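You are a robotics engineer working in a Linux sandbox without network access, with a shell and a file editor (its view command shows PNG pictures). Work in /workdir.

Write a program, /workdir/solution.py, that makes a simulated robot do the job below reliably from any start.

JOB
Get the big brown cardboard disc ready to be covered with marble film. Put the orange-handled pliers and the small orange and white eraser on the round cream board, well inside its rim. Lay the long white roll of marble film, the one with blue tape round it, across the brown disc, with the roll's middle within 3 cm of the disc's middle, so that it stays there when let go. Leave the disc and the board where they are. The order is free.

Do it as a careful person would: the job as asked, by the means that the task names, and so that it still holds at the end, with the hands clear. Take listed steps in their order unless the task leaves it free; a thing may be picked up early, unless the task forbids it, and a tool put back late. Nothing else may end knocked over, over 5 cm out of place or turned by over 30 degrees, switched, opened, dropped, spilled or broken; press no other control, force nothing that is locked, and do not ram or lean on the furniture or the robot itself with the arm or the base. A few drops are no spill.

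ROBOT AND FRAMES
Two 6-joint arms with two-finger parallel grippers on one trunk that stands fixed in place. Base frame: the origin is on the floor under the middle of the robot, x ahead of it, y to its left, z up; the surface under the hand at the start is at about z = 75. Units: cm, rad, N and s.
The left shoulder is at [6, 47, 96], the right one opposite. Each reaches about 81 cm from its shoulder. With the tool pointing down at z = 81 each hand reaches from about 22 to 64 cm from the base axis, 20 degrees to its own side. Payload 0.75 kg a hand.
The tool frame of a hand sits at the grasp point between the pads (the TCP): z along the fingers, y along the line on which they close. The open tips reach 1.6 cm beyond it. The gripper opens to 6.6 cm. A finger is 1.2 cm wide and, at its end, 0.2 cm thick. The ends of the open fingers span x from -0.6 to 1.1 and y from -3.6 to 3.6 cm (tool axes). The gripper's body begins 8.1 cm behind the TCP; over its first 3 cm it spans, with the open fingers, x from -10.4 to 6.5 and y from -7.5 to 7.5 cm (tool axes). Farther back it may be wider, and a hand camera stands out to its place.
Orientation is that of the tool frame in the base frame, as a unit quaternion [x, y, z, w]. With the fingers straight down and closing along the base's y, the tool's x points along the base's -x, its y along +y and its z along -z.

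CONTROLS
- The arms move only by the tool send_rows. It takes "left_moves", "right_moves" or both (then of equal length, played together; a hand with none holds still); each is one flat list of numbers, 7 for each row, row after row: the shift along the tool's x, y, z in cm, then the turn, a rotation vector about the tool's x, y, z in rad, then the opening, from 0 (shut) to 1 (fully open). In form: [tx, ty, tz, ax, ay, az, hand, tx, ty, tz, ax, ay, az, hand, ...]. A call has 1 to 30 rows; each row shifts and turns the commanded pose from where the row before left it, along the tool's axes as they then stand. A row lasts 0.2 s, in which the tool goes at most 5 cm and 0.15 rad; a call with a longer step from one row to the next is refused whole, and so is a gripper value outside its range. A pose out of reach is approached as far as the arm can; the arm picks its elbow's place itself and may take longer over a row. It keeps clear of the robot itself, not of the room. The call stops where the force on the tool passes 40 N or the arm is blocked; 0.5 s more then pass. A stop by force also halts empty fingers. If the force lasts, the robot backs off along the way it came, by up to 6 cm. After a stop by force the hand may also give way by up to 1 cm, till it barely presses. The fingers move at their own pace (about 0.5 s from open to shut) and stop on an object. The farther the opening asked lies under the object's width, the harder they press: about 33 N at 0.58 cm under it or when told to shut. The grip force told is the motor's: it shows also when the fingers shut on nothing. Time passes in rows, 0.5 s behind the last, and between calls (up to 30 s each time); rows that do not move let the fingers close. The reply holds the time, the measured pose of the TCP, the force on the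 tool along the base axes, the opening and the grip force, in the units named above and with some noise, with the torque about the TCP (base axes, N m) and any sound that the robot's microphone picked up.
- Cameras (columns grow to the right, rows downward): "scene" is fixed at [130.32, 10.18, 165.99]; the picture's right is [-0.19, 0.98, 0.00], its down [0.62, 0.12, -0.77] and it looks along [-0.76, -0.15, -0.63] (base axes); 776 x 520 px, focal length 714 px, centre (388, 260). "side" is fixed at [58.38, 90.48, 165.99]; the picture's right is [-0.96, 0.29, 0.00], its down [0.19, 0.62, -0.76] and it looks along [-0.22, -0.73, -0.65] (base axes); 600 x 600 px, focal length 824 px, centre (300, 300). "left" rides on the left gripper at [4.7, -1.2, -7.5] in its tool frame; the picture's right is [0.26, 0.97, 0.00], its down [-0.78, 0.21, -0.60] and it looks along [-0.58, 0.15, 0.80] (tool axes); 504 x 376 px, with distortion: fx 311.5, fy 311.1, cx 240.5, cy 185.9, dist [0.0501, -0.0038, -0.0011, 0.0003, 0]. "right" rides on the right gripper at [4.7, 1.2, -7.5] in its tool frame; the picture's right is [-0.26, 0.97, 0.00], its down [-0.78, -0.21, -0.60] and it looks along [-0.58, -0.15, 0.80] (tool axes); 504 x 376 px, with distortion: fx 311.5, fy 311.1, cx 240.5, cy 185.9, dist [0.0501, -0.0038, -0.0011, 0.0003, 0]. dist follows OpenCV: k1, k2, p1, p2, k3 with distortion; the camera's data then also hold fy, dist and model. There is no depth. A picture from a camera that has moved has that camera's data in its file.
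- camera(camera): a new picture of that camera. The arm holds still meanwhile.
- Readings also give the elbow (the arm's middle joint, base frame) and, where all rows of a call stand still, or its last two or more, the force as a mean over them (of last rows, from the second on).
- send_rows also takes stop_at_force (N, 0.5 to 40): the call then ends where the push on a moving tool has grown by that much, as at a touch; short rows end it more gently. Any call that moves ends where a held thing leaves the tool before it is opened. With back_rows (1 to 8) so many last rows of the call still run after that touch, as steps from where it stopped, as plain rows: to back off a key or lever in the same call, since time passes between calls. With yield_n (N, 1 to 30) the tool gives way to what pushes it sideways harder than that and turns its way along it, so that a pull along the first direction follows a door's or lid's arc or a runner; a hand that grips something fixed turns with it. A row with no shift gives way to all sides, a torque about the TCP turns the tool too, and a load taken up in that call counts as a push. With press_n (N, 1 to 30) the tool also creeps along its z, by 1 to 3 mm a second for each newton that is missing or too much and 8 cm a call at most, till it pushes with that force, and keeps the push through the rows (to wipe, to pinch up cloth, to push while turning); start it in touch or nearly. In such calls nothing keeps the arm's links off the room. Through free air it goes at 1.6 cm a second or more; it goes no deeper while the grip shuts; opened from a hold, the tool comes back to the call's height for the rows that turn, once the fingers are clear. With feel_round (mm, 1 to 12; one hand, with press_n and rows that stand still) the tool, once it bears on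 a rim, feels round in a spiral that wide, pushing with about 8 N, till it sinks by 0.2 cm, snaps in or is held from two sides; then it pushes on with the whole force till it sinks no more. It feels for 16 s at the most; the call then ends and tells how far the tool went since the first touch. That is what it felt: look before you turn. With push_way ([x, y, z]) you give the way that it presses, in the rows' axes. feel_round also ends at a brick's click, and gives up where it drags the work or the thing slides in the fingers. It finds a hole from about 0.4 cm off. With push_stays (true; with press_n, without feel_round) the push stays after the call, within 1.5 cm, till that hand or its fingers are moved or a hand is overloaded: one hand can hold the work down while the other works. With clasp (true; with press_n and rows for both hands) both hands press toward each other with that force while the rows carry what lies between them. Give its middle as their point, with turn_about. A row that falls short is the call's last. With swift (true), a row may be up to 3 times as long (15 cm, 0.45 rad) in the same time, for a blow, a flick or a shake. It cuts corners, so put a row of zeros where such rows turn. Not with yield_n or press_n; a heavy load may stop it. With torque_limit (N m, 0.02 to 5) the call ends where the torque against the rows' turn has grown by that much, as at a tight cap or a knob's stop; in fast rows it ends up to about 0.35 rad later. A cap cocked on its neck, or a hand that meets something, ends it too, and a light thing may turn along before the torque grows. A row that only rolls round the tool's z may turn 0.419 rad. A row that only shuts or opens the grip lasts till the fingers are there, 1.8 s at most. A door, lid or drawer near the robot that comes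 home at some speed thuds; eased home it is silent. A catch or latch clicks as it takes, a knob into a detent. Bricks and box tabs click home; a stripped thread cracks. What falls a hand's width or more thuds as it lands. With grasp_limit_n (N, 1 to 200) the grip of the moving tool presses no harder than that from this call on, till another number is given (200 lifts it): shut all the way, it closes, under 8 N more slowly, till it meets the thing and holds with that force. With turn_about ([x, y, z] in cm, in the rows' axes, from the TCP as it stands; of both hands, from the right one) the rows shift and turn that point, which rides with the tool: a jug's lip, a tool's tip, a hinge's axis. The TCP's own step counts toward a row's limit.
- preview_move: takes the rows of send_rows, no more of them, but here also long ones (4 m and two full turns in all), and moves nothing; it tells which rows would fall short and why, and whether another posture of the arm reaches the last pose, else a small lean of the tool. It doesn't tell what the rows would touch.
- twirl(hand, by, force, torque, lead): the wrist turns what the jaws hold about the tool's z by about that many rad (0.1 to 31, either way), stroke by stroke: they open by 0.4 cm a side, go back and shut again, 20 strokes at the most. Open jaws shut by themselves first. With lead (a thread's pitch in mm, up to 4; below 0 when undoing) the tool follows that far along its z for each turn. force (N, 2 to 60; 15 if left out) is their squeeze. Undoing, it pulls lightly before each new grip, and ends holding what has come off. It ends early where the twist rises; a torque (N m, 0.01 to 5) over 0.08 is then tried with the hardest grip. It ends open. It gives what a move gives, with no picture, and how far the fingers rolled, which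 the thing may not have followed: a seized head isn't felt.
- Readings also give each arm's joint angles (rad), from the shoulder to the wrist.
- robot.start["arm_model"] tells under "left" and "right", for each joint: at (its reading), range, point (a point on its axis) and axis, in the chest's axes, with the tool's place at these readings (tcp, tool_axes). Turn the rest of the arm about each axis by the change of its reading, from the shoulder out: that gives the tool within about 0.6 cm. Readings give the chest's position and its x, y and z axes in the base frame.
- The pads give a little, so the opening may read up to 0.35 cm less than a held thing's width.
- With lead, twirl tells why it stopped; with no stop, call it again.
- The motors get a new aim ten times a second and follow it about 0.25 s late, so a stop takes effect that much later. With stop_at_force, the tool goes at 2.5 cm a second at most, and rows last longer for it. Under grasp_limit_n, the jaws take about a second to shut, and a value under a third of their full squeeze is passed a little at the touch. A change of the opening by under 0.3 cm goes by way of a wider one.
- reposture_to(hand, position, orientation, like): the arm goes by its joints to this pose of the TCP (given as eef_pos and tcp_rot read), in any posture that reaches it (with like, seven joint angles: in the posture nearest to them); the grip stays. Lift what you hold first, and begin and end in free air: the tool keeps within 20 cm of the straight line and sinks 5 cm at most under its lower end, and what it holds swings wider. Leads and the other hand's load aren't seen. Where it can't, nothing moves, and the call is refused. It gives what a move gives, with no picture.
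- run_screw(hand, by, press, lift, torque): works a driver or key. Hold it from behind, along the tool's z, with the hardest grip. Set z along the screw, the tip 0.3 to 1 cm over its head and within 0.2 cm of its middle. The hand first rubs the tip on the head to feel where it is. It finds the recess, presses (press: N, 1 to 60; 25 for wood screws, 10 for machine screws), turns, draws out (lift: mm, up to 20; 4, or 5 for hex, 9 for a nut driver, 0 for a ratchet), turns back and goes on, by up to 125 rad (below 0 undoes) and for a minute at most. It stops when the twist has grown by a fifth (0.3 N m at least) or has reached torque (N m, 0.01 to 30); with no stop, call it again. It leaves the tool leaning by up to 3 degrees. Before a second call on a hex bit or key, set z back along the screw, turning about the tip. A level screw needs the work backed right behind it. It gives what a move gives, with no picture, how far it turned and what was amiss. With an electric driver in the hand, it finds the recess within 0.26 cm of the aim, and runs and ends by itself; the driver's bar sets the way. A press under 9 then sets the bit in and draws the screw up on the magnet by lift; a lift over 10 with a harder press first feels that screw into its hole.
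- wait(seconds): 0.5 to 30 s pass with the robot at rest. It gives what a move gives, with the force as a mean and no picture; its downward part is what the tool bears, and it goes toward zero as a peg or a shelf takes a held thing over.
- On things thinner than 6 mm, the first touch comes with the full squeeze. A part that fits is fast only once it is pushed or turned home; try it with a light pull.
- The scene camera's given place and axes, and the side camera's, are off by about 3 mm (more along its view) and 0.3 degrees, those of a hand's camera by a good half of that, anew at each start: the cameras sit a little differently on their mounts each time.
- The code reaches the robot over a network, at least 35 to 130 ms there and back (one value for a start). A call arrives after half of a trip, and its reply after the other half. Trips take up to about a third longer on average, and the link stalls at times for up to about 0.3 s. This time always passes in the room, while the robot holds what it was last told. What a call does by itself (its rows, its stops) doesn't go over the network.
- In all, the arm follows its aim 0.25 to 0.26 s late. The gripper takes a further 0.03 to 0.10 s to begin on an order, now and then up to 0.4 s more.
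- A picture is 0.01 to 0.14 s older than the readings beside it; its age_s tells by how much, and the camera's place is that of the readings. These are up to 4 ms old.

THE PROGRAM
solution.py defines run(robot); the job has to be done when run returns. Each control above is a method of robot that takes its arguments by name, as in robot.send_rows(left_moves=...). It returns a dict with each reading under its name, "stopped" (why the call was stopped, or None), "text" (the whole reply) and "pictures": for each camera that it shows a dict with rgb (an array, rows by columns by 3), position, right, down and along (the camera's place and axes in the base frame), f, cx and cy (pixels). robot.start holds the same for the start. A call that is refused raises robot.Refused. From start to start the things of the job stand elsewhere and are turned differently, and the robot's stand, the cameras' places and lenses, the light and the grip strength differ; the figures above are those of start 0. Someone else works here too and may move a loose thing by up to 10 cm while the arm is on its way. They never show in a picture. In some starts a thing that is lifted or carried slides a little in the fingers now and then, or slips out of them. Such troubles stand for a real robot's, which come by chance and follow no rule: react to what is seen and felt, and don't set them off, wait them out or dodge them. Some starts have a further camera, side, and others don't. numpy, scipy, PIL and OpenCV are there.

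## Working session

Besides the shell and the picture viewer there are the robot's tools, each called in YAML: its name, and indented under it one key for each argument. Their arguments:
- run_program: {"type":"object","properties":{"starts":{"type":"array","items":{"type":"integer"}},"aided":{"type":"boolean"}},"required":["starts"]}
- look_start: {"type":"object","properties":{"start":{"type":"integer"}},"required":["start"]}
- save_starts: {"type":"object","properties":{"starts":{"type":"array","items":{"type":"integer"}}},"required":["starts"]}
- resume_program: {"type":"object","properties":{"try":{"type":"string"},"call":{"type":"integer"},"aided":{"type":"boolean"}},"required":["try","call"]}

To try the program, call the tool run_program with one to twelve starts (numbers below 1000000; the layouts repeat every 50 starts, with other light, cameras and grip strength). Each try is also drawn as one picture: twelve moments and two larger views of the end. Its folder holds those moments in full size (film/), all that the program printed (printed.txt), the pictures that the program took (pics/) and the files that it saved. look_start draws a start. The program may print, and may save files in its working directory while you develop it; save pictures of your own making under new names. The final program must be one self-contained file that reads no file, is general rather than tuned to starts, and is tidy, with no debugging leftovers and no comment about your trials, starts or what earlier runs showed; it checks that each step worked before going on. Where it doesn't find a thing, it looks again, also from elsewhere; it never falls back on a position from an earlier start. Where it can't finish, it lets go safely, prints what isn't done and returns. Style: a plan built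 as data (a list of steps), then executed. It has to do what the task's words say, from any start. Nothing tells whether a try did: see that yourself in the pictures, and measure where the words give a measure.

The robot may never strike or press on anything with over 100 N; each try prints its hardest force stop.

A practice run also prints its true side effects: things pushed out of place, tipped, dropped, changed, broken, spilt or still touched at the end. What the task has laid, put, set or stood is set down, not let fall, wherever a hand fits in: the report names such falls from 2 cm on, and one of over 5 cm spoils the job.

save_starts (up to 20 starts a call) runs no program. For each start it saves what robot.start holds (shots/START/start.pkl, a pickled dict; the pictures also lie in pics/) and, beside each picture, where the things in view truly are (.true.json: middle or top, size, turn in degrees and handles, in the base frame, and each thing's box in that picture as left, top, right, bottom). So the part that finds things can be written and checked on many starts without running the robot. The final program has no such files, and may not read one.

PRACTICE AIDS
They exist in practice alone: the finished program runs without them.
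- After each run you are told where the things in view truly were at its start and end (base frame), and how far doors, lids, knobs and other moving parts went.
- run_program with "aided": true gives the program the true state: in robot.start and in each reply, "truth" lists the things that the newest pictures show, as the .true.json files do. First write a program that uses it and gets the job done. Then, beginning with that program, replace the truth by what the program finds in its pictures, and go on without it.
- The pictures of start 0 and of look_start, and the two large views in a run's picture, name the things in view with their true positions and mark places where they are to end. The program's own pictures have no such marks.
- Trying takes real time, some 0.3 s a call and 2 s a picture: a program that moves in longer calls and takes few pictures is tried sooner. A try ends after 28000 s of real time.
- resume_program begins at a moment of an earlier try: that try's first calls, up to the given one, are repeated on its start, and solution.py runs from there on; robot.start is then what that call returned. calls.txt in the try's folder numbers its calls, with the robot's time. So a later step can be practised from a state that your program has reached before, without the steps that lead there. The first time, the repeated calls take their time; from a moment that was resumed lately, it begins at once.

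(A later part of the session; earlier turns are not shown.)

View /workdir/runs/016_start83/film.png

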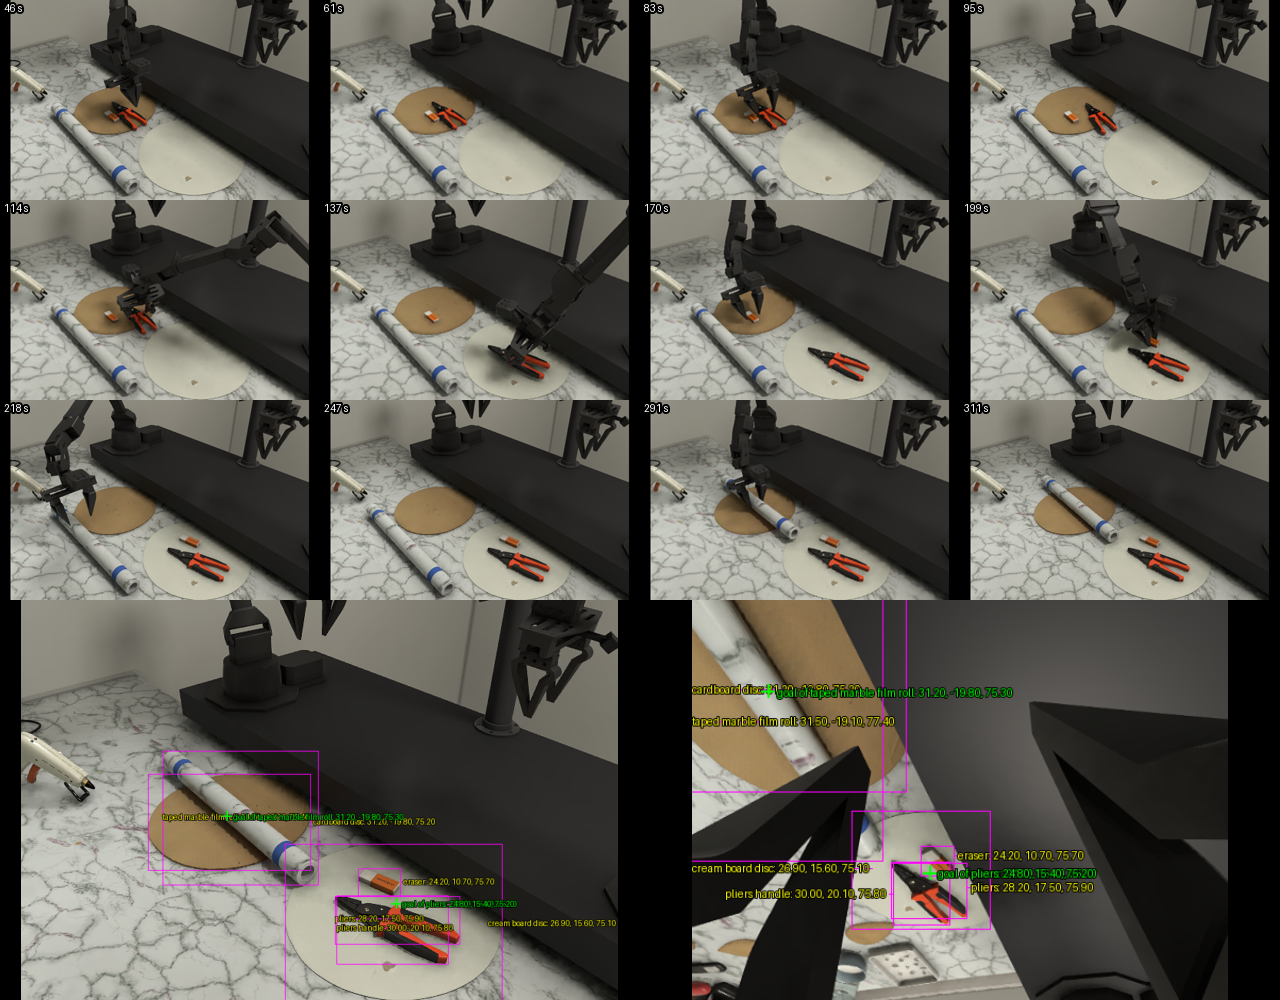

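run_program:
  starts: [56,57,58,60,62,63,69,77,79,122,130,137]

```text
start 56: the program ran to its end; ended at 251 s after 192 calls; force stops 0; side effects: none; picture: runs/018_start56/film.png
truly, at the start (base frame, cm): eraser middle [35.3, -10.5, 75.9], turned -90.0 degrees; cream board top [27.9, 15.4, 75.2], turned 88.0 degrees; pliers middle [30.1, -15.0, 76.0], turned -90.0 degrees; taped marble film roll middle [57.3, 1.8, 77.1], turned -90.0 degrees; brown cardboard disc top [31.0, -15.0, 75.3], turned -90.0 degrees; pliers handle middle [32.5, -12.9, 76.0], turned to -0.0 degrees (shut 0.0, open 22.0); cardboard disc middle [31.0, -15.0, 75.2], turned -90.0 degrees; cream board disc middle [28.1, 17.5, 75.1], turned 88.0 degrees; glue gun stand middle [49.3, -39.3, 76.6], turned to -0.0 degrees (shut 0.0, open 135.0); glue gun middle [53.1, -45.4, 77.8], turned 124.0 degrees; loaded glue stick middle [55.3, -48.7, 86.8], turned 124.0 degrees; plain cardboard petal middle [45.4, 32.5, 75.1], turned -76.0 degrees; glue gun trigger middle [53.9, -46.6, 79.4], turned to -0.0 degrees (shut 0.0, open 16.0); mirror piece middle [42.0, 40.9, 75.5], turned -1.0 degrees; mirror piece middle [44.9, 41.2, 75.5], turned 34.0 degrees; mirror piece middle [47.2, 40.9, 75.5], turned 29.0 degrees
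truly, at the end (base frame, cm): eraser middle [23.1, 19.6, 75.7], turned -121.0 degrees; cream board top [27.9, 15.4, 75.2], turned 88.0 degrees; pliers middle [28.5, 15.2, 75.9], turned -117.0 degrees; taped marble film roll middle [31.3, -15.2, 77.4], turned -100.0 degrees; brown cardboard disc top [31.0, -14.9, 75.3], turned -90.0 degrees; cream board disc middle [28.1, 17.5, 75.1], turned 88.0 degrees; pliers handle middle [31.6, 15.9, 75.8], turned to 0.0 degrees (shut 0.0, open 22.0); cardboard disc middle [31.0, -14.9, 75.2], turned -90.0 degrees
truly, parts that move: pliers handle turns from 0 (shut) to 22 (open) degrees: -0 at the start, -0 to -0 on the way, 0 at the end; glue gun stand turns from 0 (shut) to 135 (open) degrees: -0 at the start, -0 to -0 on the way, -0 at the end; glue gun trigger turns from 0 (shut) to 16 (open) degrees: -0 at the start, -0 to -0 on the way, -0 at the end
pliers onto the cream board: right hand, from (30.8, -15.4) at 91 deg to (29.8, 14.5) at 60 deg
eraser onto the cream board: left hand, from (35.2, -9.4) at 92 deg to (23.9, 20.1) at 60 deg
film roll onto the brown disc: right hand, from (57.3, 1.9) at 90 deg to (51.1, -4.8) at 90 deg
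film roll onto the brown disc: right hand, from (51.0, -4.4) at 91 deg to (31.1, -14.7) at 80 deg
All steps are done.

start 57: the program ran to its end; ended at 337 s after 235 calls; force stops 0; side effects: none; picture: runs/018_start57/film.png
truly, at the start (base frame, cm): eraser middle [35.3, -10.5, 75.9], turned -90.0 degrees; cream board top [32.9, 18.7, 75.3], turned -179.0 degrees; pliers middle [30.1, -15.0, 76.0], turned -90.0 degrees; taped marble film roll middle [57.8, 3.6, 77.1], turned -90.0 degrees; brown cardboard disc top [31.0, -15.0, 75.3], turned -90.0 degrees; pliers handle middle [32.5, -12.9, 76.0], turned to -0.0 degrees (shut 0.0, open 22.0); cardboard disc middle [31.0, -15.0, 75.2], turned -90.0 degrees; cream board disc middle [30.8, 18.8, 75.2], turned -179.0 degrees; glue gun stand middle [49.3, -39.3, 76.6], turned to -0.0 degrees (shut 0.0, open 135.0); plain cardboard petal middle [45.4, 32.5, 75.1], turned -76.0 degrees; glue gun middle [53.1, -45.4, 77.8], turned 124.0 degrees; loaded glue stick middle [55.3, -48.7, 86.8], turned 124.0 degrees; glue gun trigger middle [53.9, -46.6, 79.4], turned to -0.0 degrees (shut 0.0, open 16.0); mirror piece middle [42.0, 40.9, 75.5], turned -1.0 degrees; mirror piece middle [44.9, 41.2, 75.5], turned 34.0 degrees; mirror piece middle [42.3, 43.0, 75.5], turned -7.0 degrees
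truly, at the end (base frame, cm): eraser middle [26.6, 19.5, 75.9], turned -105.0 degrees; cream board top [32.9, 18.7, 75.3], turned -179.0 degrees; pliers middle [33.0, 17.6, 76.0], turned -107.0 degrees; taped marble film roll middle [31.6, -14.7, 77.3], turned -109.0 degrees; brown cardboard disc top [31.0, -14.8, 75.3], turned -90.0 degrees; cream board disc middle [30.8, 18.7, 75.2], turned -179.0 degrees; cardboard disc middle [30.9, -14.8, 75.2], turned -90.0 degrees; pliers handle middle [35.9, 18.9, 76.0], turned to -0.0 degrees (shut 0.0, open 22.0)
truly, parts that move: pliers handle turns from 0 (shut) to 22 (open) degrees: -0 at the start, -0 to -0 on the way, -0 at the end; glue gun stand turns from 0 (shut) to 135 (open) degrees: -0 at the start, -0 to -0 on the way, -0 at the end; glue gun trigger turns from 0 (shut) to 16 (open) degrees: -0 at the start, -0 to -0 on the way, -0 at the end
pliers onto the cream board: right hand, from (31.4, -15.5) at 91 deg to (37.2, 8.5) at 71 deg
pliers onto the cream board: left hand, from (37.0, 8.0) at 71 deg to (33.9, 17.6) at 75 deg
eraser onto the cream board: left hand, from (35.7, -9.6) at 90 deg to (27.5, 19.7) at 75 deg
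film roll onto the brown disc: right hand, from (58.2, 3.4) at 90 deg to (51.5, -4.9) at 90 deg
film roll onto the brown disc: right hand, from (52.0, -4.8) at 90 deg to (31.5, -15.0) at 72 deg
All steps are done.

start 58: the program ran to its end; ended at 261 s after 193 calls; force stops 0; side effects: none; picture: runs/018_start58/film.png
truly, at the start (base frame, cm): eraser middle [35.3, -5.5, 75.9], turned -90.0 degrees; cream board top [27.5, 22.1, 75.2], turned 94.0 degrees; pliers middle [30.1, -10.0, 76.0], turned -90.0 degrees; taped marble film roll middle [61.9, 9.3, 77.1], turned -90.0 degrees; brown cardboard disc top [31.0, -10.0, 75.3], turned -90.0 degrees; pliers handle middle [32.5, -7.9, 76.0], turned to -0.0 degrees (shut 0.0, open 22.0); cardboard disc middle [31.0, -10.0, 75.2], turned -90.0 degrees; cream board disc middle [27.4, 24.2, 75.1], turned 94.0 degrees; plain cardboard petal middle [45.4, 37.5, 75.1], turned -76.0 degrees; mirror piece middle [42.0, 45.9, 75.5], turned -1.0 degrees; mirror piece middle [44.9, 46.2, 75.5], turned 34.0 degrees; glue gun stand middle [49.3, -34.3, 76.6], turned to -0.0 degrees (shut 0.0, open 135.0); mirror piece middle [47.2, 45.9, 75.5], turned 29.0 degrees; mirror piece middle [42.3, 48.0, 75.5], turned -7.0 degrees; mirror piece middle [47.1, 48.0, 75.5], turned 82.0 degrees; mirror piece middle [44.2, 49.3, 75.5], turned 46.0 degrees
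truly, at the end (base frame, cm): eraser middle [25.2, 19.4, 75.7], turned -61.0 degrees; cream board top [27.5, 22.1, 75.2], turned 94.0 degrees; pliers middle [29.6, 23.3, 75.9], turned -55.0 degrees; taped marble film roll middle [31.3, -9.2, 77.4], turned -108.0 degrees; brown cardboard disc top [31.0, -10.0, 75.3], turned -90.0 degrees; cream board disc middle [27.4, 24.2, 75.1], turned 94.0 degrees; pliers handle middle [30.4, 26.4, 75.8], turned to 0.0 degrees (shut 0.0, open 22.0); cardboard disc middle [31.0, -10.0, 75.2], turned -90.0 degrees
truly, parts that move: pliers handle turns from 0 (shut) to 22 (open) degrees: -0 at the start, -0 to -0 on the way, 0 at the end; glue gun stand turns from 0 (shut) to 135 (open) degrees: -0 at the start, -0 to -0 on the way, -0 at the end; glue gun trigger turns from 0 (shut) to 16 (open) degrees: -0 at the start, -0 to -0 on the way, -0 at the end
pliers onto the cream board: left hand, from (31.3, -10.4) at 90 deg to (30.2, 25.0) at 120 deg
eraser onto the cream board: left hand, from (35.6, -4.5) at 91 deg to (24.8, 20.4) at 120 deg
film roll onto the brown disc: left hand, from (62.2, 9.2) at 90 deg to (51.6, 6.3) at 100 deg
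film roll onto the brown disc: left hand, from (51.7, 6.4) at 100 deg to (31.5, -9.8) at 72 deg
All steps are done.

start 60: the program ran to its end; ended at 381 s after 286 calls; force stops 0; side effects: none; picture: runs/018_start60/film.png
truly, at the start (base frame, cm): eraser middle [35.3, -15.5, 75.9], turned -90.0 degrees; cream board top [25.0, 13.8, 75.2], turned -83.0 degrees; pliers middle [30.1, -20.0, 76.0], turned -90.0 degrees; taped marble film roll middle [62.3, -7.9, 77.1], turned -90.0 degrees; brown cardboard disc top [31.0, -20.0, 75.3], turned -90.0 degrees; pliers handle middle [32.5, -17.9, 76.0], turned to -0.0 degrees (shut 0.0, open 22.0); cardboard disc middle [31.0, -20.0, 75.2], turned -90.0 degrees; cream board disc middle [25.2, 11.7, 75.1], turned -83.0 degrees; glue gun stand middle [49.3, -44.3, 76.6], turned to -0.0 degrees (shut 0.0, open 135.0); glue gun switch middle [52.5, -52.8, 83.9], slid to -0.0 (shut 0.0, open 0.9); glue gun middle [53.1, -50.4, 77.8], turned 124.0 degrees; loaded glue stick middle [55.3, -53.7, 86.8], turned 124.0 degrees; plain cardboard petal middle [45.4, 27.5, 75.1], turned -76.0 degrees; glue gun trigger middle [53.9, -51.6, 79.4], turned to -0.0 degrees (shut 0.0, open 16.0); mirror piece middle [42.0, 35.9, 75.5], turned -1.0 degrees; mirror piece middle [44.9, 36.2, 75.5], turned 34.0 degrees
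truly, at the end (base frame, cm): eraser middle [23.6, 14.1, 75.7], turned -118.0 degrees; cream board top [25.0, 13.8, 75.2], turned -83.0 degrees; pliers middle [23.7, 12.0, 77.0], turned -119.0 degrees; taped marble film roll middle [31.0, -20.0, 77.4], turned -95.0 degrees; brown cardboard disc top [31.0, -20.0, 75.3], turned -90.0 degrees; pliers handle middle [26.7, 12.7, 76.3], turned to 0.1 degrees (shut 0.0, open 22.0); cream board disc middle [25.2, 11.7, 75.1], turned -83.0 degrees; cardboard disc middle [31.0, -19.9, 75.2], turned -90.0 degrees
truly, parts that move: pliers handle turns from 0 (shut) to 22 (open) degrees: -0 at the start, -0 to 0.1 on the way, 0.1 at the end; glue gun stand turns from 0 (shut) to 135 (open) degrees: -0 at the start, -0 to -0 on the way, -0 at the end; glue gun switch slides from 0 (shut) to 9 (open) mm: -0 at the start, -0 to -0 on the way, -0 at the end; glue gun trigger turns from 0 (shut) to 16 (open) degrees: -0 at the start, -0 to -0 on the way, -0 at the end
pliers onto the cream board: right hand, from (31.9, -19.7) at 91 deg to (29.5, 9.8) at 60 deg
eraser onto the cream board: right hand, from (36.1, -13.9) at 93 deg to (40.2, -1.9) at 93 deg
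eraser onto the cream board: left hand, from (39.9, -1.3) at 86 deg to (24.7, 16.7) at 60 deg
film roll onto the brown disc: right hand, from (63.1, -7.3) at 90 deg to (52.1, -9.1) at 90 deg
film roll onto the brown disc: right hand, from (51.6, -9.2) at 92 deg to (32.0, -19.1) at 84 deg
pliers onto the cream board: left hand, from (28.8, 9.7) at 60 deg to (25.0, 12.3) at 60 deg
Looking again, because not everything was found.
Looking again, because not everything was found.
Looking again, because not everything was found.
Looking again, because not everything was found.
Not done: eraser onto the cream board.

start 62: the program ran to its end; ended at 250 s after 186 calls; force stops 0; side effects: none; picture: runs/018_start62/film.png
truly, at the start (base frame, cm): eraser middle [35.3, -10.5, 75.9], turned -90.0 degrees; cream board top [24.1, 13.1, 75.2], turned 91.0 degrees; pliers middle [30.1, -15.0, 76.0], turned -90.0 degrees; taped marble film roll middle [51.0, -10.3, 77.1], turned -90.0 degrees; brown cardboard disc top [31.0, -15.0, 75.3], turned -90.0 degrees; cream board disc middle [24.2, 15.2, 75.1], turned 91.0 degrees; pliers handle middle [32.5, -12.9, 76.0], turned to -0.0 degrees (shut 0.0, open 22.0); cardboard disc middle [31.0, -15.0, 75.2], turned -90.0 degrees; glue gun stand middle [49.3, -39.3, 76.6], turned to -0.0 degrees (shut 0.0, open 135.0); plain cardboard petal middle [45.4, 32.5, 75.1], turned -76.0 degrees; loaded glue stick middle [55.3, -48.7, 86.8], turned 124.0 degrees; glue gun middle [53.1, -45.4, 77.8], turned 124.0 degrees; glue gun trigger middle [53.9, -46.6, 79.4], turned to -0.0 degrees (shut 0.0, open 16.0); mirror piece middle [44.9, 41.2, 75.5], turned 34.0 degrees; mirror piece middle [47.2, 40.9, 75.5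], turned 29.0 degrees; plain cardboard petal middle [59.4, 32.8, 75.1], turned -98.0 degrees
truly, at the end (base frame, cm): eraser middle [24.0, 9.6, 75.7], turned -59.0 degrees; cream board top [24.1, 13.1, 75.2], turned 91.0 degrees; pliers middle [26.5, 16.1, 75.9], turned -62.0 degrees; taped marble film roll middle [31.2, -14.6, 77.4], turned -108.0 degrees; brown cardboard disc top [30.9, -15.0, 75.3], turned -90.0 degrees; cream board disc middle [24.1, 15.2, 75.1], turned 91.0 degrees; pliers handle middle [27.7, 19.0, 75.8], turned to 0.0 degrees (shut 0.0, open 22.0); cardboard disc middle [30.9, -14.9, 75.2], turned -90.0 degrees
truly, parts that move: pliers handle turns from 0 (shut) to 22 (open) degrees: -0 at the start, -0 to -0 on the way, 0 at the end; glue gun stand turns from 0 (shut) to 135 (open) degrees: -0 at the start, -0 to -0 on the way, -0 at the end; glue gun trigger turns from 0 (shut) to 16 (open) degrees: -0 at the start, -0 to -0 on the way, -0 at the end
pliers onto the cream board: right hand, from (31.1, -15.1) at 90 deg to (30.1, 8.9) at 70 deg
pliers onto the cream board: left hand, from (30.0, 8.9) at 71 deg to (28.1, 16.4) at 120 deg
eraser onto the cream board: right hand, from (35.4, -9.3) at 90 deg to (24.1, 10.6) at 120 deg
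film roll onto the brown disc: right hand, from (51.2, -10.2) at 90 deg to (31.1, -14.7) at 72 deg
All steps are done.

start 63: the program ran to its end; ended at 193 s after 138 calls; force stops 0; side effects: none; picture: runs/018_start63/film.png
truly, at the start (base frame, cm): eraser middle [35.3, -15.5, 75.9], turned -90.0 degrees; cream board top [32.8, 12.4, 75.3], turned 1.0 degrees; pliers middle [30.1, -20.0, 76.0], turned -90.0 degrees; taped marble film roll middle [59.4, -15.4, 77.1], turned -90.0 degrees; brown cardboard disc top [31.0, -20.0, 75.3], turned -90.0 degrees; pliers handle middle [32.5, -17.9, 76.0], turned to -0.0 degrees (shut 0.0, open 22.0); cardboard disc middle [31.0, -20.0, 75.2], turned -90.0 degrees; cream board disc middle [34.9, 12.3, 75.2], turned 1.0 degrees; glue gun stand middle [49.3, -44.3, 76.6], turned to -0.0 degrees (shut 0.0, open 135.0); glue gun middle [53.1, -50.4, 77.8], turned 124.0 degrees; loaded glue stick middle [55.3, -53.7, 86.8], turned 124.0 degrees; glue gun trigger middle [53.9, -51.6, 79.4], turned to -0.0 degrees (shut 0.0, open 16.0); plain cardboard petal middle [45.4, 27.5, 75.1], turned -76.0 degrees; mirror piece middle [42.0, 35.9, 75.5], turned -1.0 degrees; mirror piece middle [44.9, 36.2, 75.5], turned 34.0 degrees; mirror piece middle [47.2, 35.9, 75.5], turned 29.0 degrees
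truly, at the end (base frame, cm): eraser middle [37.8, 8.7, 75.9], turned -120.0 degrees; cream board top [32.8, 12.4, 75.3], turned 1.0 degrees; pliers middle [30.1, 11.7, 76.0], turned -91.0 degrees; taped marble film roll middle [31.4, -19.2, 77.4], turned -108.0 degrees; brown cardboard disc top [31.1, -19.8, 75.3], turned -90.0 degrees; cardboard disc middle [31.1, -19.8, 75.2], turned -90.0 degrees; pliers handle middle [32.6, 13.7, 76.0], turned to 0.0 degrees (shut 0.0, open 22.0); cream board disc middle [34.9, 12.4, 75.2], turned 1.0 degrees
truly, parts that move: pliers handle turns from 0 (shut) to 22 (open) degrees: -0 at the start, -0 to -0 on the way, 0 at the end; glue gun stand turns from 0 (shut) to 135 (open) degrees: -0 at the start, -0 to -0 on the way, -0 at the end; glue gun trigger turns from 0 (shut) to 16 (open) degrees: -0 at the start, -0 to -0 on the way, -0 at the end
pliers onto the cream board: right hand, from (31.8, -20.0) at 91 deg to (32.1, 11.5) at 90 deg
eraser onto the cream board: right hand, from (36.1, -14.0) at 92 deg to (39.2, 9.9) at 60 deg
film roll onto the brown disc: right hand, from (60.1, -15.1) at 90 deg to (32.0, -19.3) at 72 deg
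All steps are done.

start 69: the program ran to its end; ended at 352 s after 251 calls; force stops 0; side effects: none; picture: runs/018_start69/film.png
truly, at the start (base frame, cm): eraser middle [45.3, -10.5, 75.9], turned -90.0 degrees; cream board top [34.4, 18.1, 75.2], turned -10.0 degrees; pliers middle [40.1, -15.0, 76.0], turned -90.0 degrees; taped marble film roll middle [60.2, -9.9, 77.1], turned -90.0 degrees; brown cardboard disc top [41.0, -15.0, 75.3], turned -90.0 degrees; pliers handle middle [42.5, -12.9, 76.0], turned to -0.0 degrees (shut 0.0, open 22.0); cardboard disc middle [41.0, -15.0, 75.2], turned -90.0 degrees; cream board disc middle [36.5, 17.7, 75.1], turned -10.0 degrees; glue gun stand middle [59.3, -39.3, 76.6], turned to -0.0 degrees (shut 0.0, open 135.0); plain cardboard petal middle [55.4, 32.5, 75.1], turned -76.0 degrees; mirror piece middle [52.0, 40.9, 75.5], turned -1.0 degrees; glue gun switch middle [62.5, -47.8, 83.9], slid to -0.0 (shut 0.0, open 0.9); glue gun middle [63.1, -45.4, 77.8], turned 124.0 degrees; mirror piece middle [54.9, 41.2, 75.5], turned 34.0 degrees; mirror piece middle [52.3, 43.0, 75.5], turned -7.0 degrees; loaded glue stick middle [65.3, -48.7, 86.8], turned 124.0 degrees
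truly, at the end (base frame, cm): eraser middle [32.0, 16.2, 75.7], turned -91.0 degrees; cream board top [34.5, 18.0, 75.2], turned -10.0 degrees; pliers middle [37.8, 17.7, 75.9], turned -88.0 degrees; taped marble film roll middle [42.1, -14.4, 77.4], turned -100.0 degrees; brown cardboard disc top [41.0, -14.9, 75.3], turned -90.0 degrees; cream board disc middle [36.5, 17.6, 75.1], turned -10.0 degrees; pliers handle middle [40.2, 19.8, 75.8], turned to 0.0 degrees (shut 0.0, open 22.0); cardboard disc middle [41.0, -14.8, 75.2], turned -90.0 degrees
truly, parts that move: pliers handle turns from 0 (shut) to 22 (open) degrees: -0 at the start, -0 to -0 on the way, 0 at the end; glue gun stand turns from 0 (shut) to 135 (open) degrees: -0 at the start, -0 to -0 on the way, -0 at the end; glue gun switch slides from 0 (shut) to 9 (open) mm: -0 at the start, -0 to -0 on the way, -0 at the end; glue gun trigger turns from 0 (shut) to 16 (open) degrees: -0 at the start, -0 to -0 on the way, -0 at the end
pliers onto the cream board: right hand, from (41.4, -15.4) at 90 deg to (34.7, -1.4) at 90 deg
pliers onto the cream board: left hand, from (34.4, -1.3) at 89 deg to (39.6, 17.5) at 90 deg
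eraser onto the cream board: right hand, from (45.6, -9.4) at 90 deg to (34.8, 6.6) at 90 deg
eraser onto the cream board: left hand, from (34.5, 6.6) at 91 deg to (32.2, 17.4) at 90 deg
Looking again, because the eraser did not show at the expected place.
eraser onto the cream board: left hand, from (30.2, 11.8) at 92 deg to (32.2, 17.4) at 90 deg
film roll onto the brown disc: right hand, from (60.7, -9.9) at 90 deg to (41.4, -14.8) at 80 deg
All steps are done.

start 77: the program ran to its end; ended at 401 s after 287 calls; force stops 0; side effects: none; picture: runs/018_start77/film.png
truly, at the start (base frame, cm): eraser middle [40.3, -10.5, 75.9], turned -90.0 degrees; cream board top [32.7, 19.4, 75.2], turned -100.0 degrees; pliers middle [35.1, -15.0, 76.0], turned -90.0 degrees; taped marble film roll middle [60.4, 4.6, 77.1], turned -90.0 degrees; brown cardboard disc top [36.0, -15.0, 75.3], turned -90.0 degrees; cream board disc middle [32.3, 17.3, 75.1], turned -100.0 degrees; pliers handle middle [37.5, -12.9, 76.0], turned to -0.0 degrees (shut 0.0, open 22.0); cardboard disc middle [36.0, -15.0, 75.2], turned -90.0 degrees; plain cardboard petal middle [50.3, 32.5, 75.1], turned -76.0 degrees; mirror piece middle [47.0, 40.9, 75.5], turned -1.0 degrees; mirror piece middle [49.9, 41.2, 75.5], turned 34.0 degrees; mirror piece middle [47.3, 43.0, 75.5], turned -7.0 degrees; mirror piece middle [52.2, 40.9, 75.5], turned 29.0 degrees; mirror piece middle [45.6, 45.1, 75.5], turned -44.0 degrees; mirror piece middle [49.2, 44.3, 75.5], turned 46.0 degrees; mirror piece middle [52.1, 43.0, 75.5], turned 82.0 degrees
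truly, at the end (base frame, cm): eraser middle [26.3, 15.6, 75.7], turned -122.0 degrees; cream board top [32.7, 19.4, 75.2], turned -100.0 degrees; pliers middle [34.0, 16.3, 75.9], turned -106.0 degrees; taped marble film roll middle [36.9, -14.3, 77.4], turned -101.0 degrees; brown cardboard disc top [35.9, -15.1, 75.3], turned -90.0 degrees; cream board disc middle [32.3, 17.3, 75.1], turned -100.0 degrees; pliers handle middle [36.9, 17.6, 75.8], turned to 0.0 degrees (shut 0.0, open 22.0); cardboard disc middle [35.9, -15.1, 75.2], turned -90.0 degrees
truly, parts that move: pliers handle turns from 0 (shut) to 22 (open) degrees: -0 at the start, -0 to 0.1 on the way, 0 at the end; glue gun stand turns from 0 (shut) to 135 (open) degrees: -0 at the start, -0 to -0 on the way, -0 at the end; glue gun trigger turns from 0 (shut) to 16 (open) degrees: -0 at the start, -0 to -0 on the way, -0 at the end
pliers onto the cream board: right hand, from (36.4, -14.8) at 91 deg to (34.6, 1.2) at 71 deg
pliers onto the cream board: left hand, from (35.0, 0.7) at 70 deg to (35.3, 16.5) at 75 deg
eraser onto the cream board: right hand, from (40.7, -9.3) at 91 deg to (38.6, 6.7) at 51 deg
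eraser onto the cream board: left hand, from (39.3, 5.7) at 52 deg to (28.1, 17.4) at 60 deg
film roll onto the brown disc: right hand, from (60.6, 4.9) at 90 deg to (56.4, -4.7) at 90 deg
film roll onto the brown disc: right hand, from (56.9, -4.5) at 90 deg to (36.4, -14.7) at 80 deg
All steps are done.

start 79: the program ran to its end; ended at 208 s after 145 calls; force stops 0; side effects: none; picture: runs/018_start79/film.png
truly, at the start (base frame, cm): eraser middle [35.3, -10.5, 75.9], turned -90.0 degrees; cream board top [28.1, 16.7, 75.2], turned 176.0 degrees; pliers middle [30.1, -15.0, 76.0], turned -90.0 degrees; taped marble film roll middle [50.5, 0.0, 77.1], turned -90.0 degrees; brown cardboard disc top [31.0, -15.0, 75.3], turned -90.0 degrees; cream board disc middle [26.0, 16.9, 75.1], turned 176.0 degrees; pliers handle middle [32.5, -12.9, 76.0], turned to -0.0 degrees (shut 0.0, open 22.0); cardboard disc middle [31.0, -15.0, 75.2], turned -90.0 degrees; plain cardboard petal middle [45.4, 32.5, 75.1], turned -76.0 degrees; glue gun stand middle [49.3, -39.3, 76.6], turned to -0.0 degrees (shut 0.0, open 135.0); mirror piece middle [42.0, 40.9, 75.5], turned -1.0 degrees; mirror piece middle [44.9, 41.2, 75.5], turned 34.0 degrees; mirror piece middle [47.2, 40.9, 75.5], turned 29.0 degrees; plain cardboard petal middle [59.4, 32.8, 75.1], turned -98.0 degrees; mirror piece middle [42.3, 43.0, 75.5], turned -7.0 degrees; mirror piece middle [47.1, 43.0, 75.5], turned 82.0 degrees
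truly, at the end (base frame, cm): eraser middle [24.3, 18.9, 75.7], turned -135.0 degrees; cream board top [28.1, 16.6, 75.2], turned 176.0 degrees; pliers middle [28.9, 14.9, 75.9], turned -123.0 degrees; taped marble film roll middle [31.4, -14.8, 77.4], turned -101.0 degrees; brown cardboard disc top [31.1, -15.2, 75.3], turned -90.0 degrees; cream board disc middle [26.0, 16.8, 75.1], turned 176.0 degrees; cardboard disc middle [31.1, -15.2, 75.2], turned -90.0 degrees; pliers handle middle [32.0, 15.3, 75.8], turned to 0.0 degrees (shut 0.0, open 22.0)
truly, parts that move: pliers handle turns from 0 (shut) to 22 (open) degrees: -0 at the start, -0 to -0 on the way, 0 at the end; glue gun stand turns from 0 (shut) to 135 (open) degrees: -0 at the start, -0 to -0 on the way, -0 at the end; glue gun trigger turns from 0 (shut) to 16 (open) degrees: -0 at the start, -0 to -0 on the way, -0 at the end
pliers onto the cream board: right hand, from (31.2, -15.1) at 91 deg to (29.3, 14.0) at 60 deg
eraser onto the cream board: left hand, from (35.4, -9.4) at 91 deg to (24.8, 20.2) at 45 deg
film roll onto the brown disc: right hand, from (50.6, 0.1) at 90 deg to (31.3, -15.0) at 80 deg
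All steps are done.

start 122: the program ran to its end; ended at 315 s after 229 calls; force stops 0; side effects: none; picture: runs/018_start122/film.png
truly, at the start (base frame, cm): eraser middle [35.2, -14.7, 75.9], turned -135.0 degrees; cream board top [50.7, 11.9, 75.2], turned 137.0 degrees; pliers middle [28.4, -14.2, 76.0], turned -135.0 degrees; taped marble film roll middle [61.7, -26.0, 77.1], turned -135.0 degrees; brown cardboard disc top [29.0, -14.8, 75.3], turned -135.0 degrees; loaded glue stick middle [22.4, -55.9, 86.8], turned 79.0 degrees; pliers handle middle [31.5, -14.5, 76.0], turned to -0.0 degrees (shut 0.0, open 22.0); glue gun stand middle [24.8, -44.9, 76.6], turned to -0.0 degrees (shut 0.0, open 135.0); cardboard disc middle [29.0, -14.8, 75.2], turned -135.0 degrees; glue gun middle [23.1, -51.9, 77.8], turned 79.0 degrees; cream board disc middle [49.2, 13.4, 75.1], turned 137.0 degrees; glue gun trigger middle [22.8, -53.4, 79.4], turned to -0.0 degrees (shut 0.0, open 16.0)
truly, at the end (base frame, cm): eraser middle [52.9, 10.5, 75.7], turned -105.0 degrees; cream board top [50.7, 11.9, 75.2], turned 138.0 degrees; pliers middle [46.2, 14.1, 75.9], turned -103.0 degrees; taped marble film roll middle [29.5, -14.7, 77.4], turned -101.0 degrees; brown cardboard disc top [29.0, -14.8, 75.3], turned -135.0 degrees; cardboard disc middle [29.0, -14.8, 75.2], turned -135.0 degrees; glue gun stand middle [24.8, -44.9, 76.6], turned to -0.0 degrees (shut 0.0, open 135.0); loaded glue stick middle [22.4, -55.9, 86.8], turned 79.0 degrees; glue gun middle [23.1, -51.9, 77.8], turned 79.0 degrees; glue gun trigger middle [22.8, -53.4, 79.4], turned to -0.0 degrees (shut 0.0, open 16.0)
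truly, parts that move: pliers handle turns from 0 (shut) to 22 (open) degrees: -0 at the start, -0 to -0 on the way, 0 at the end; glue gun stand turns from 0 (shut) to 135 (open) degrees: -0 at the start, -0 to -0 on the way, -0 at the end; glue gun trigger turns from 0 (shut) to 16 (open) degrees: -0 at the start, -0 to -0 on the way, -0 at the end
pliers onto the cream board: right hand, from (28.7, -15.3) at 45 deg to (42.7, 0.7) at 65 deg
pliers onto the cream board: left hand, from (42.7, 0.1) at 67 deg to (46.5, 13.9) at 75 deg
eraser onto the cream board: right hand, from (35.9, -14.1) at 46 deg to (41.9, -0.1) at 86 deg
eraser onto the cream board: left hand, from (41.6, -0.4) at 89 deg to (53.5, 11.6) at 75 deg
film roll onto the brown disc: right hand, from (61.7, -26.4) at 45 deg to (29.2, -15.0) at 80 deg
All steps are done.

start 130: the program ran to its end; ended at 256 s after 155 calls; force stops 0; side effects: none; picture: runs/018_start130/film.png
truly, at the start (base frame, cm): eraser middle [45.3, -15.5, 75.9], turned -90.0 degrees; cream board top [37.4, 13.2, 75.2], turned -89.0 degrees; pliers middle [40.1, -20.0, 76.0], turned -90.0 degrees; taped marble film roll middle [58.5, -9.6, 77.1], turned -90.0 degrees; brown cardboard disc top [41.0, -20.0, 75.3], turned -90.0 degrees; pliers handle middle [42.5, -17.9, 76.0], turned to -0.0 degrees (shut 0.0, open 22.0); cream board disc middle [37.3, 11.1, 75.1], turned -89.0 degrees; cardboard disc middle [41.0, -20.0, 75.2], turned -90.0 degrees; plain cardboard petal middle [55.4, 27.5, 75.1], turned -76.0 degrees; mirror tray middle [54.0, 41.2, 75.9], turned -87.0 degrees; mirror piece middle [56.7, 41.2, 75.5], turned -4.0 degrees; glue gun stand middle [59.3, -44.3, 76.6], turned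 to -0.0 degrees (shut 0.0, open 135.0); plain cardboard petal middle [69.4, 27.8, 75.1], turned -98.0 degrees; paste dish middle [65.5, 36.7, 76.6], turned -90.0 degrees; glue gun switch middle [62.5, -52.8, 83.9], slid to -0.0 (shut 0.0, open 0.9); glue gun middle [63.1, -50.4, 77.8], turned 124.0 degrees
truly, at the end (base frame, cm): eraser middle [40.5, 7.5, 75.7], turned -120.0 degrees; cream board top [37.4, 13.2, 75.2], turned -89.0 degrees; pliers middle [32.8, 10.3, 75.9], turned -88.0 degrees; taped marble film roll middle [93.7, -15.0, 77.1], turned -92.0 degrees; brown cardboard disc top [40.8, -20.1, 75.3], turned -90.0 degrees; pliers handle middle [35.2, 12.4, 75.8], turned to 0.0 degrees (shut 0.0, open 22.0); cream board disc middle [37.3, 11.1, 75.1], turned -89.0 degrees; cardboard disc middle [40.8, -20.1, 75.2], turned -90.0 degrees
truly, parts that move: pliers handle turns from 0 (shut) to 22 (open) degrees: -0 at the start, -0 to -0 on the way, 0 at the end; glue gun stand turns from 0 (shut) to 135 (open) degrees: -0 at the start, -0 to -0 on the way, -0 at the end; glue gun switch slides from 0 (shut) to 9 (open) mm: -0 at the start, -0 to -0 on the way, -0 at the end; glue gun trigger turns from 0 (shut) to 16 (open) degrees: -0 at the start, -0 to -0 on the way, -0 at the end
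pliers onto the cream board: right hand, from (41.0, -20.2) at 91 deg to (34.1, 10.0) at 90 deg
eraser onto the cream board: right hand, from (45.1, -14.5) at 88 deg to (41.1, 8.4) at 60 deg
film roll onto the brown disc: right hand, from (58.6, -9.6) at 90 deg to (40.7, -20.2) at 80 deg
Looking again, because the right arm was stopped: stopped in row 14 (right hand): the held thing left the tool; the commanded pose is now the measured one.
film roll onto the brown disc: no grip takes it at (93.8, -15.0) at 88 deg
Looking again, because no hand reaches the film roll.
Looking again, because not everything was found.
Looking again, because not everything was found.
Looking again, because not everything was found.
Looking again, because not everything was found.
Not done: film roll onto the brown disc.

start 137: the program ran to its end; ended at 251 s after 185 calls; force stops 0; side effects: none; picture: runs/018_start137/film.png
truly, at the start (base frame, cm): eraser middle [35.3, -5.5, 75.9], turned -90.0 degrees; cream board top [29.9, 24.3, 75.2], turned 175.0 degrees; pliers middle [30.1, -10.0, 76.0], turned -90.0 degrees; taped marble film roll middle [59.9, 10.2, 77.1], turned -90.0 degrees; brown cardboard disc top [31.0, -10.0, 75.3], turned -90.0 degrees; pliers handle middle [32.5, -7.9, 76.0], turned to -0.0 degrees (shut 0.0, open 22.0); cardboard disc middle [31.0, -10.0, 75.2], turned -90.0 degrees; cream board disc middle [27.8, 24.6, 75.1], turned 175.0 degrees; plain cardboard petal middle [45.4, 37.5, 75.1], turned -76.0 degrees; mirror piece middle [42.0, 45.9, 75.5], turned -1.0 degrees; plain cardboard petal middle [59.4, 37.8, 75.1], turned -98.0 degrees; mirror piece middle [44.9, 46.2, 75.5], turned 34.0 degrees; mirror piece middle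 [47.2, 45.9, 75.5], turned 29.0 degrees; mirror piece middle [47.1, 48.0, 75.5], turned 82.0 degrees; glue gun stand middle [49.3, -34.3, 76.6], turned to -0.0 degrees (shut 0.0, open 135.0); mirror piece middle [44.2, 49.3, 75.5], turned 46.0 degrees
truly, at the end (base frame, cm): eraser middle [23.4, 20.8, 75.7], turned -104.0 degrees; cream board top [29.9, 24.3, 75.2], turned 175.0 degrees; pliers middle [29.4, 24.3, 75.9], turned -74.0 degrees; taped marble film roll middle [31.4, -8.7, 77.4], turned -107.0 degrees; brown cardboard disc top [30.8, -9.8, 75.3], turned -90.0 degrees; cream board disc middle [27.8, 24.6, 75.1], turned 175.0 degrees; pliers handle middle [31.1, 26.9, 75.8], turned to 0.0 degrees (shut 0.0, open 22.0); cardboard disc middle [30.8, -9.8, 75.2], turned -90.0 degrees
truly, parts that move: pliers handle turns from 0 (shut) to 22 (open) degrees: -0 at the start, -0 to -0 on the way, 0 at the end; glue gun stand turns from 0 (shut) to 135 (open) degrees: -0 at the start, -0 to -0 on the way, -0 at the end; glue gun switch slides from 0 (shut) to 9 (open) mm: -0 at the start, -0 to -0 on the way, -0 at the end; glue gun trigger turns from 0 (shut) to 16 (open) degrees: -0 at the start, -0 to -0 on the way, -0 at the end
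pliers onto the cream board: left hand, from (31.3, -9.9) at 91 deg to (30.8, 25.3) at 105 deg
Looking again, because the left arm was stopped: stopped in row 16 (left hand): the held thing left the tool; the commanded pose is now the measured one.
pliers onto the cream board: left hand, from (30.5, -2.9) at 105 deg to (30.8, 25.4) at 105 deg
eraser onto the cream board: left hand, from (35.4, -4.0) at 89 deg to (23.7, 23.0) at 75 deg
film roll onto the brown disc: left hand, from (60.0, 10.4) at 90 deg to (31.0, -9.2) at 72 deg
All steps are done.
```

```bash
cd /workdir && grep -nE "^(##|survey|plan|  touch|  gap|  carried|  recheck)" runs/018_start60/log.txt | cut -c1-250 | tail -42; echo; tail -50 runs/018_start130/log.txt | cut -c1-230 | head -42; grep -n "" runs/018_start130/calls.txt | sed -n 112,135p | cut -c1-200
```

```text
153:  gap 6.6 -> 6.58 0.0 F [-15.5  -4.1   3.4]
165:  touch 0.14
167:  gap 3.45 -> 4.22 21.9 F [14.7  3.5  0.1]
168:  gap 3.45 -> 4.22 22.6 F [13.7  2.8  0.3]
171:  carried err [0.07 0.05 0.32] [19.1  3.5 -8.2] 4.22
182:  touch -0.03
184:  gap 5.62 -> 5.6 0.1 F [10.5  4.3 -8.1]
187:survey pliers (28.8, 9.7) at 60 deg m0.96 | eraser (25.1, 15.5) at 62 deg m0.99 | film ro (51.6, -9.2) at 92 deg m0.86 | brown d (32.0, -19.1) at -0 deg m0.95 | cream b (26.1, 12.4) at -1 deg m0.76
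188:plan right along 0.0 flip 0 lean 20 bank 0 lift 2.7 (51.6, -9.2) at 92 deg (41.8, -14.2) at 88 deg (32.0, -19.1) at 84 deg
189:## film roll onto the brown disc: right hand, from (51.6, -9.2) at 92 deg to (32.0, -19.1) at 84 deg
190:  gap 6.6 -> 6.61 0.0 F [-0.2  8.1 -1.4]
194:  recheck film roll (51.6, -9.3) at 92 deg [-0.06 -0.04] 0.1 m0.80
197:  recheck film roll (51.6, -9.3) at 92 deg [ 0.01 -0.06] -0.1 m0.77
198:  gap 6.6 -> 6.61 0.1 F [-2.  -2.1  3.8]
209:  touch 0.06
213:  gap 3.45 -> 4.13 21.7 F [21.4 13.6 -1.8]
214:  gap 3.45 -> 4.13 21.8 F [21.3 13.5 -2.1]
217:  carried err [ 0.11 -0.05  0.35] [ 12.    8.5 -10.4] 4.13
226:  touch 0.47
228:  gap 5.55 -> 5.53 0.0 F [ 8.2  7.1 -9.8]
231:survey pliers (28.8, 9.7) at 60 deg m0.95 | eraser (25.1, 15.4) at 60 deg m0.99 | film ro (31.7, -19.5) at 85 deg m0.85 | brown d (32.1, -18.9) at 0 deg m0.96 | cream b (26.1, 15.6) at 17 deg m0.57
232:plan left along -0.2 flip 0 lean 0 bank 0 lift 3.7 (28.8, 9.7) at 60 deg (29.1, 14.3) at 60 deg (25.0, 12.3) at 60 deg
233:## pliers onto the cream board: left hand, from (28.8, 9.7) at 60 deg to (25.0, 12.3) at 60 deg
234:  gap 6.6 -> 6.63 0.0 F [ 2.   2.7 -3.7]
239:  recheck pliers (28.6, 9.9) at 59 deg [-0.15  0.23] -0.7 m0.98
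242:  recheck pliers (28.6, 9.9) at 59 deg [0.02 0.04] 0.1 m0.98
243:  gap 6.6 -> 6.63 0.0 F [0.1 0.3 5.1]
255:  touch -0.05
260:  gap 0.0 -> 5.96 21.9 F [ 2.6 -6.2 -3. ]
261:  gap 0.0 -> 5.96 22.0 F [ 3.4 -6.1 -3.1]
263:  carried err [ 0.14  0.04 -0.01] [  6.7 -11.5  -7.9] 5.96
270:  touch 1.24
272:  gap 7.36 -> 6.5 0.2 F [ 3.8 -5.  -7.4]
276:survey pliers (25.1, 11.4) at 69 deg m0.66 | film ro (31.7, -19.5) at 85 deg m0.85 | brown d (32.1, -18.9) at -0 deg m0.96 | cream b (26.2, 12.6) at 2 deg m0.67
277:## Looking again, because not everything was found.
279:survey pliers (25.0, 11.4) at 68 deg m0.66 | film ro (31.7, -19.5) at 85 deg m0.85 | brown d (32.2, -18.9) at -0 deg m0.97 | cream b (26.2, 12.5) at 6 deg m0.70
280:## Looking again, because not everything was found.
282:survey pliers (24.5, 11.6) at 70 deg m0.74 | film ro (31.7, -19.5) at 85 deg m0.86 | brown d (32.1, -18.9) at 0 deg m0.95 | cream b (26.1, 12.6) at 11 deg m0.69
283:## Looking again, because not everything was found.
285:survey pliers (24.4, 11.5) at 69 deg m0.77 | film ro (31.8, -19.5) at 85 deg m0.85 | brown d (32.1, -18.9) at 1 deg m0.96 | cream b (26.1, 12.6) at 3 deg m0.66
286:## Looking again, because not everything was found.
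287:## Not done: eraser onto the cream board.

  gap 6.6 -> 6.6 0.1 F [2.8 9.7 3.9]
  look [-1.46 -1.68  3.24] [-0.03  0.17 -0.3 ]
    m r t149.1 [ 57.46 -13.71  84.96] err [ 0.06 -0.28 -0.24] [-0. -0.  0.] F [-17.3  -9.3   3.4] gap 6.6
    m r t149.9 [ 57.46 -13.71  84.96] err [-0.07  0.05 -0.27] [ 0.1  0.1 -0. ] F [-6.3 -3.3  0.5] gap 6.6
    m r t150.8 [ 57.46 -13.71  84.96] err [-0.19 -0.   -0.34] [-0.1  0.4 -0. ] F [-4.1 -2.7 -4.4] gap 6.6
  look [-1.41 -1.76  3.32] [-0.08  0.2  -0.28]
  recheck film roll (58.5, -9.5) at 90 deg [-0.07  0.07] -0.1 m0.81
    m r t153.7 [58.48 -9.27 82.66] err [ 0.08 -0.07  0.45] [ 0.1 -0.1 -0. ] F [-2.2 -2.9  3.8] gap 6.6
    m r t154.8 [58.48 -9.27 81.82] err [ 0.17 -0.06  0.11] [ 0.1 -0.5 -0.1] F [-2.5 -3.1  3.8] gap 6.6
  recheck film roll (58.5, -9.5) at 90 deg [0.04 0.03] 0.1 m0.81
  gap 6.6 -> 6.6 0.0 F [ 0.2 -1.4  5.9]
    m r t157.6 [58.52 -9.24 79.66] err [0.13 0.12 0.13] [-0.1 -0.2  0.3] F [-11.1  -7.5   4.2] gap 6.6
    m r t158.4 [58.52 -9.24 79.06] err [-0.19  0.07  0.03] [0.  0.2 0.2] F [5.3 2.1 4.9] gap 6.6
    T r t159.3 [58.52 -9.24 78.81] err [-0.16  0.05 -0.18] [ 0.   0.3 -0.1] F [2.4 1.1 3.9] gap 6.6
    T r t160.1 [58.52 -9.24 78.56] err [-0.2   0.02 -0.32] [-0.   0.3 -0.1] F [-10.   -6.2   4.7] gap 6.6
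    T r t160.9 [58.52 -9.24 78.31] err [-0.23  0.02 -0.33] [-0.   0.3 -0.1] F [-3.3 -2.8  4.5] gap 6.6
    T r t161.7 [58.52 -9.24 78.06] err [-0.19  0.06 -0.07] [ 0.   0.3 -0.1] F [-0.9 -1.2  4.4] gap 6.6
    T r t162.6 [58.52 -9.24 77.81] err [-0.31 -0.   -0.4 ] [-0.   0.5 -0.2] F [-13.2  -8.1   5.7] gap 6.6
    T r t163.5 [58.52 -9.24 77.56] err [-0.29 -0.03 -0.34] [-0.2  0.7 -0.2] F [-19.  -11.    7.3] gap 6.6
    T r t164.3 [58.52 -9.24 77.31] err [-0.24  0.07 -0.09] [ 0.1  0.4 -0.1] F [-1.2 -1.7  6.4] gap 6.6
    T r t165.1 [58.52 -9.24 77.06] err [-0.2   0.04  0.13] [ 0.4  0.5 -0.4] F [13.3  4.6  8.6] gap 6.6
  touch 0.03
    m r t165.9 [58.32 -9.2  77.59] err [-0.03 -0.07 -0.38] [ 0.   0.5 -0.5] F [ 4.2  2.4 -3. ] gap 6.57
    m r t166.8 [58.32 -9.2  77.59] err [-0.09 -0.09 -0.38] [-0.1  0.3 -0.2] F [14.2  7.4 -5.8] gap 6.54
    m r t167.6 [58.32 -9.2  77.59] err [-0.01 -0.05 -0.06] [-0.4 -0.1  0.4] F [-7.2 -3.6 -5.4] gap 6.62
  gap 3.45 -> 4.19 24.8 F [16.6  8.3  0.4]
  gap 3.45 -> 4.19 24.3 F [15.8  7.5  0.5]
    m r t173.0 [58.52 -9.24 80.26] err [-0.25 -0.03 -0.9 ] [-0.3  0.6 -0.1] F [27.4 14.3 -9.6] gap 4.19
    m r t174.2 [58.52 -9.24 80.26] err [-0.05 -0.13 -0.31] [-0.3  0.4 -0. ] F [  9.1   5.5 -10. ] gap 4.19
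## Looking again, because the right arm was stopped: stopped in row 14 (right hand): the held thing left the tool; the commanded pose is now the measured one.
    m r t179.7 [ 50.03 -14.41  84.28] err [-0.06 -0.11 -0.38] [-0.4  0.3 -0.2] F [ 1.7  1.3 -8.4] gap 3.47
    m r t181.7 [ 48.81 -17.81  92.28] err [0.01 0.   0.17] [-0.1  0.1  0. ] F [13.5  8.2 -4.3] gap 3.47
  look [-1.04 -1.03  3.14] [-0.07  0.19 -0.28]
  look [-1.06 -0.92  3.08] [-0.05  0.18 -0.27]
survey pliers (33.8, 10.1) at 92 deg m0.96 | eraser (41.1, 8.3) at 57 deg m0.99 | brown d (40.9, -20.2) at 1 deg m0.91 | cream b (37.4, 11.1) at -1 deg m0.93 | film ro (93.8, -15.0) at 88 deg m0.80
## film roll onto the brown disc: no grip takes it at (93.8, -15.0) at 88 deg
## Looking again, because no hand reaches the film roll.
  look [-1.25 -0.65  3.09] [-0.05  0.15 -0.25]
survey pliers (33.8, 10.1) at 92 deg m0.96 | eraser (41.1, 8.3) at 57 deg m0.98 | brown d (40.8, -20.2) at -0 deg m0.91 | cream b (37.3, 11.1) at -1 deg m0.93
## Looking again, because not everything was found.
  look [-1.21 -0.65  3.1 ] [-0.04  0.14 -0.24]
survey pliers (33.7, 10.1) at 92 deg m0.97 | eraser (41.1, 8.3) at 58 deg m0.99 | brown d (40.8, -20.3) at 1 deg m0.91 | cream b (37.4, 11.0) at -0 deg m0.92
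112:112 161.7 s send_rows
113:113 162.6 s send_rows
114:114 163.5 s send_rows
115:115 164.3 s send_rows
116:116 165.1 s send_rows
117:117 165.9 s send_rows
118:118 166.8 s send_rows
119:119 167.6 s send_rows
120:120 170.1 s send_rows
121:121 171.0 s send_rows
122:122 173.0 s send_rows
123:123 174.2 s send_rows
124:124 177.9 s send_rows
125:125 179.7 s send_rows
126:126 181.7 s send_rows
127:127 185.3 s send_rows
128:128 185.4 s camera
129:129 186.7 s camera
130:130 191.2 s send_rows
131:131 191.3 s camera
132:132 194.9 s send_rows
133:133 198.7 s send_rows
134:134 198.9 s camera
135:135 202.5 s send_rows
```

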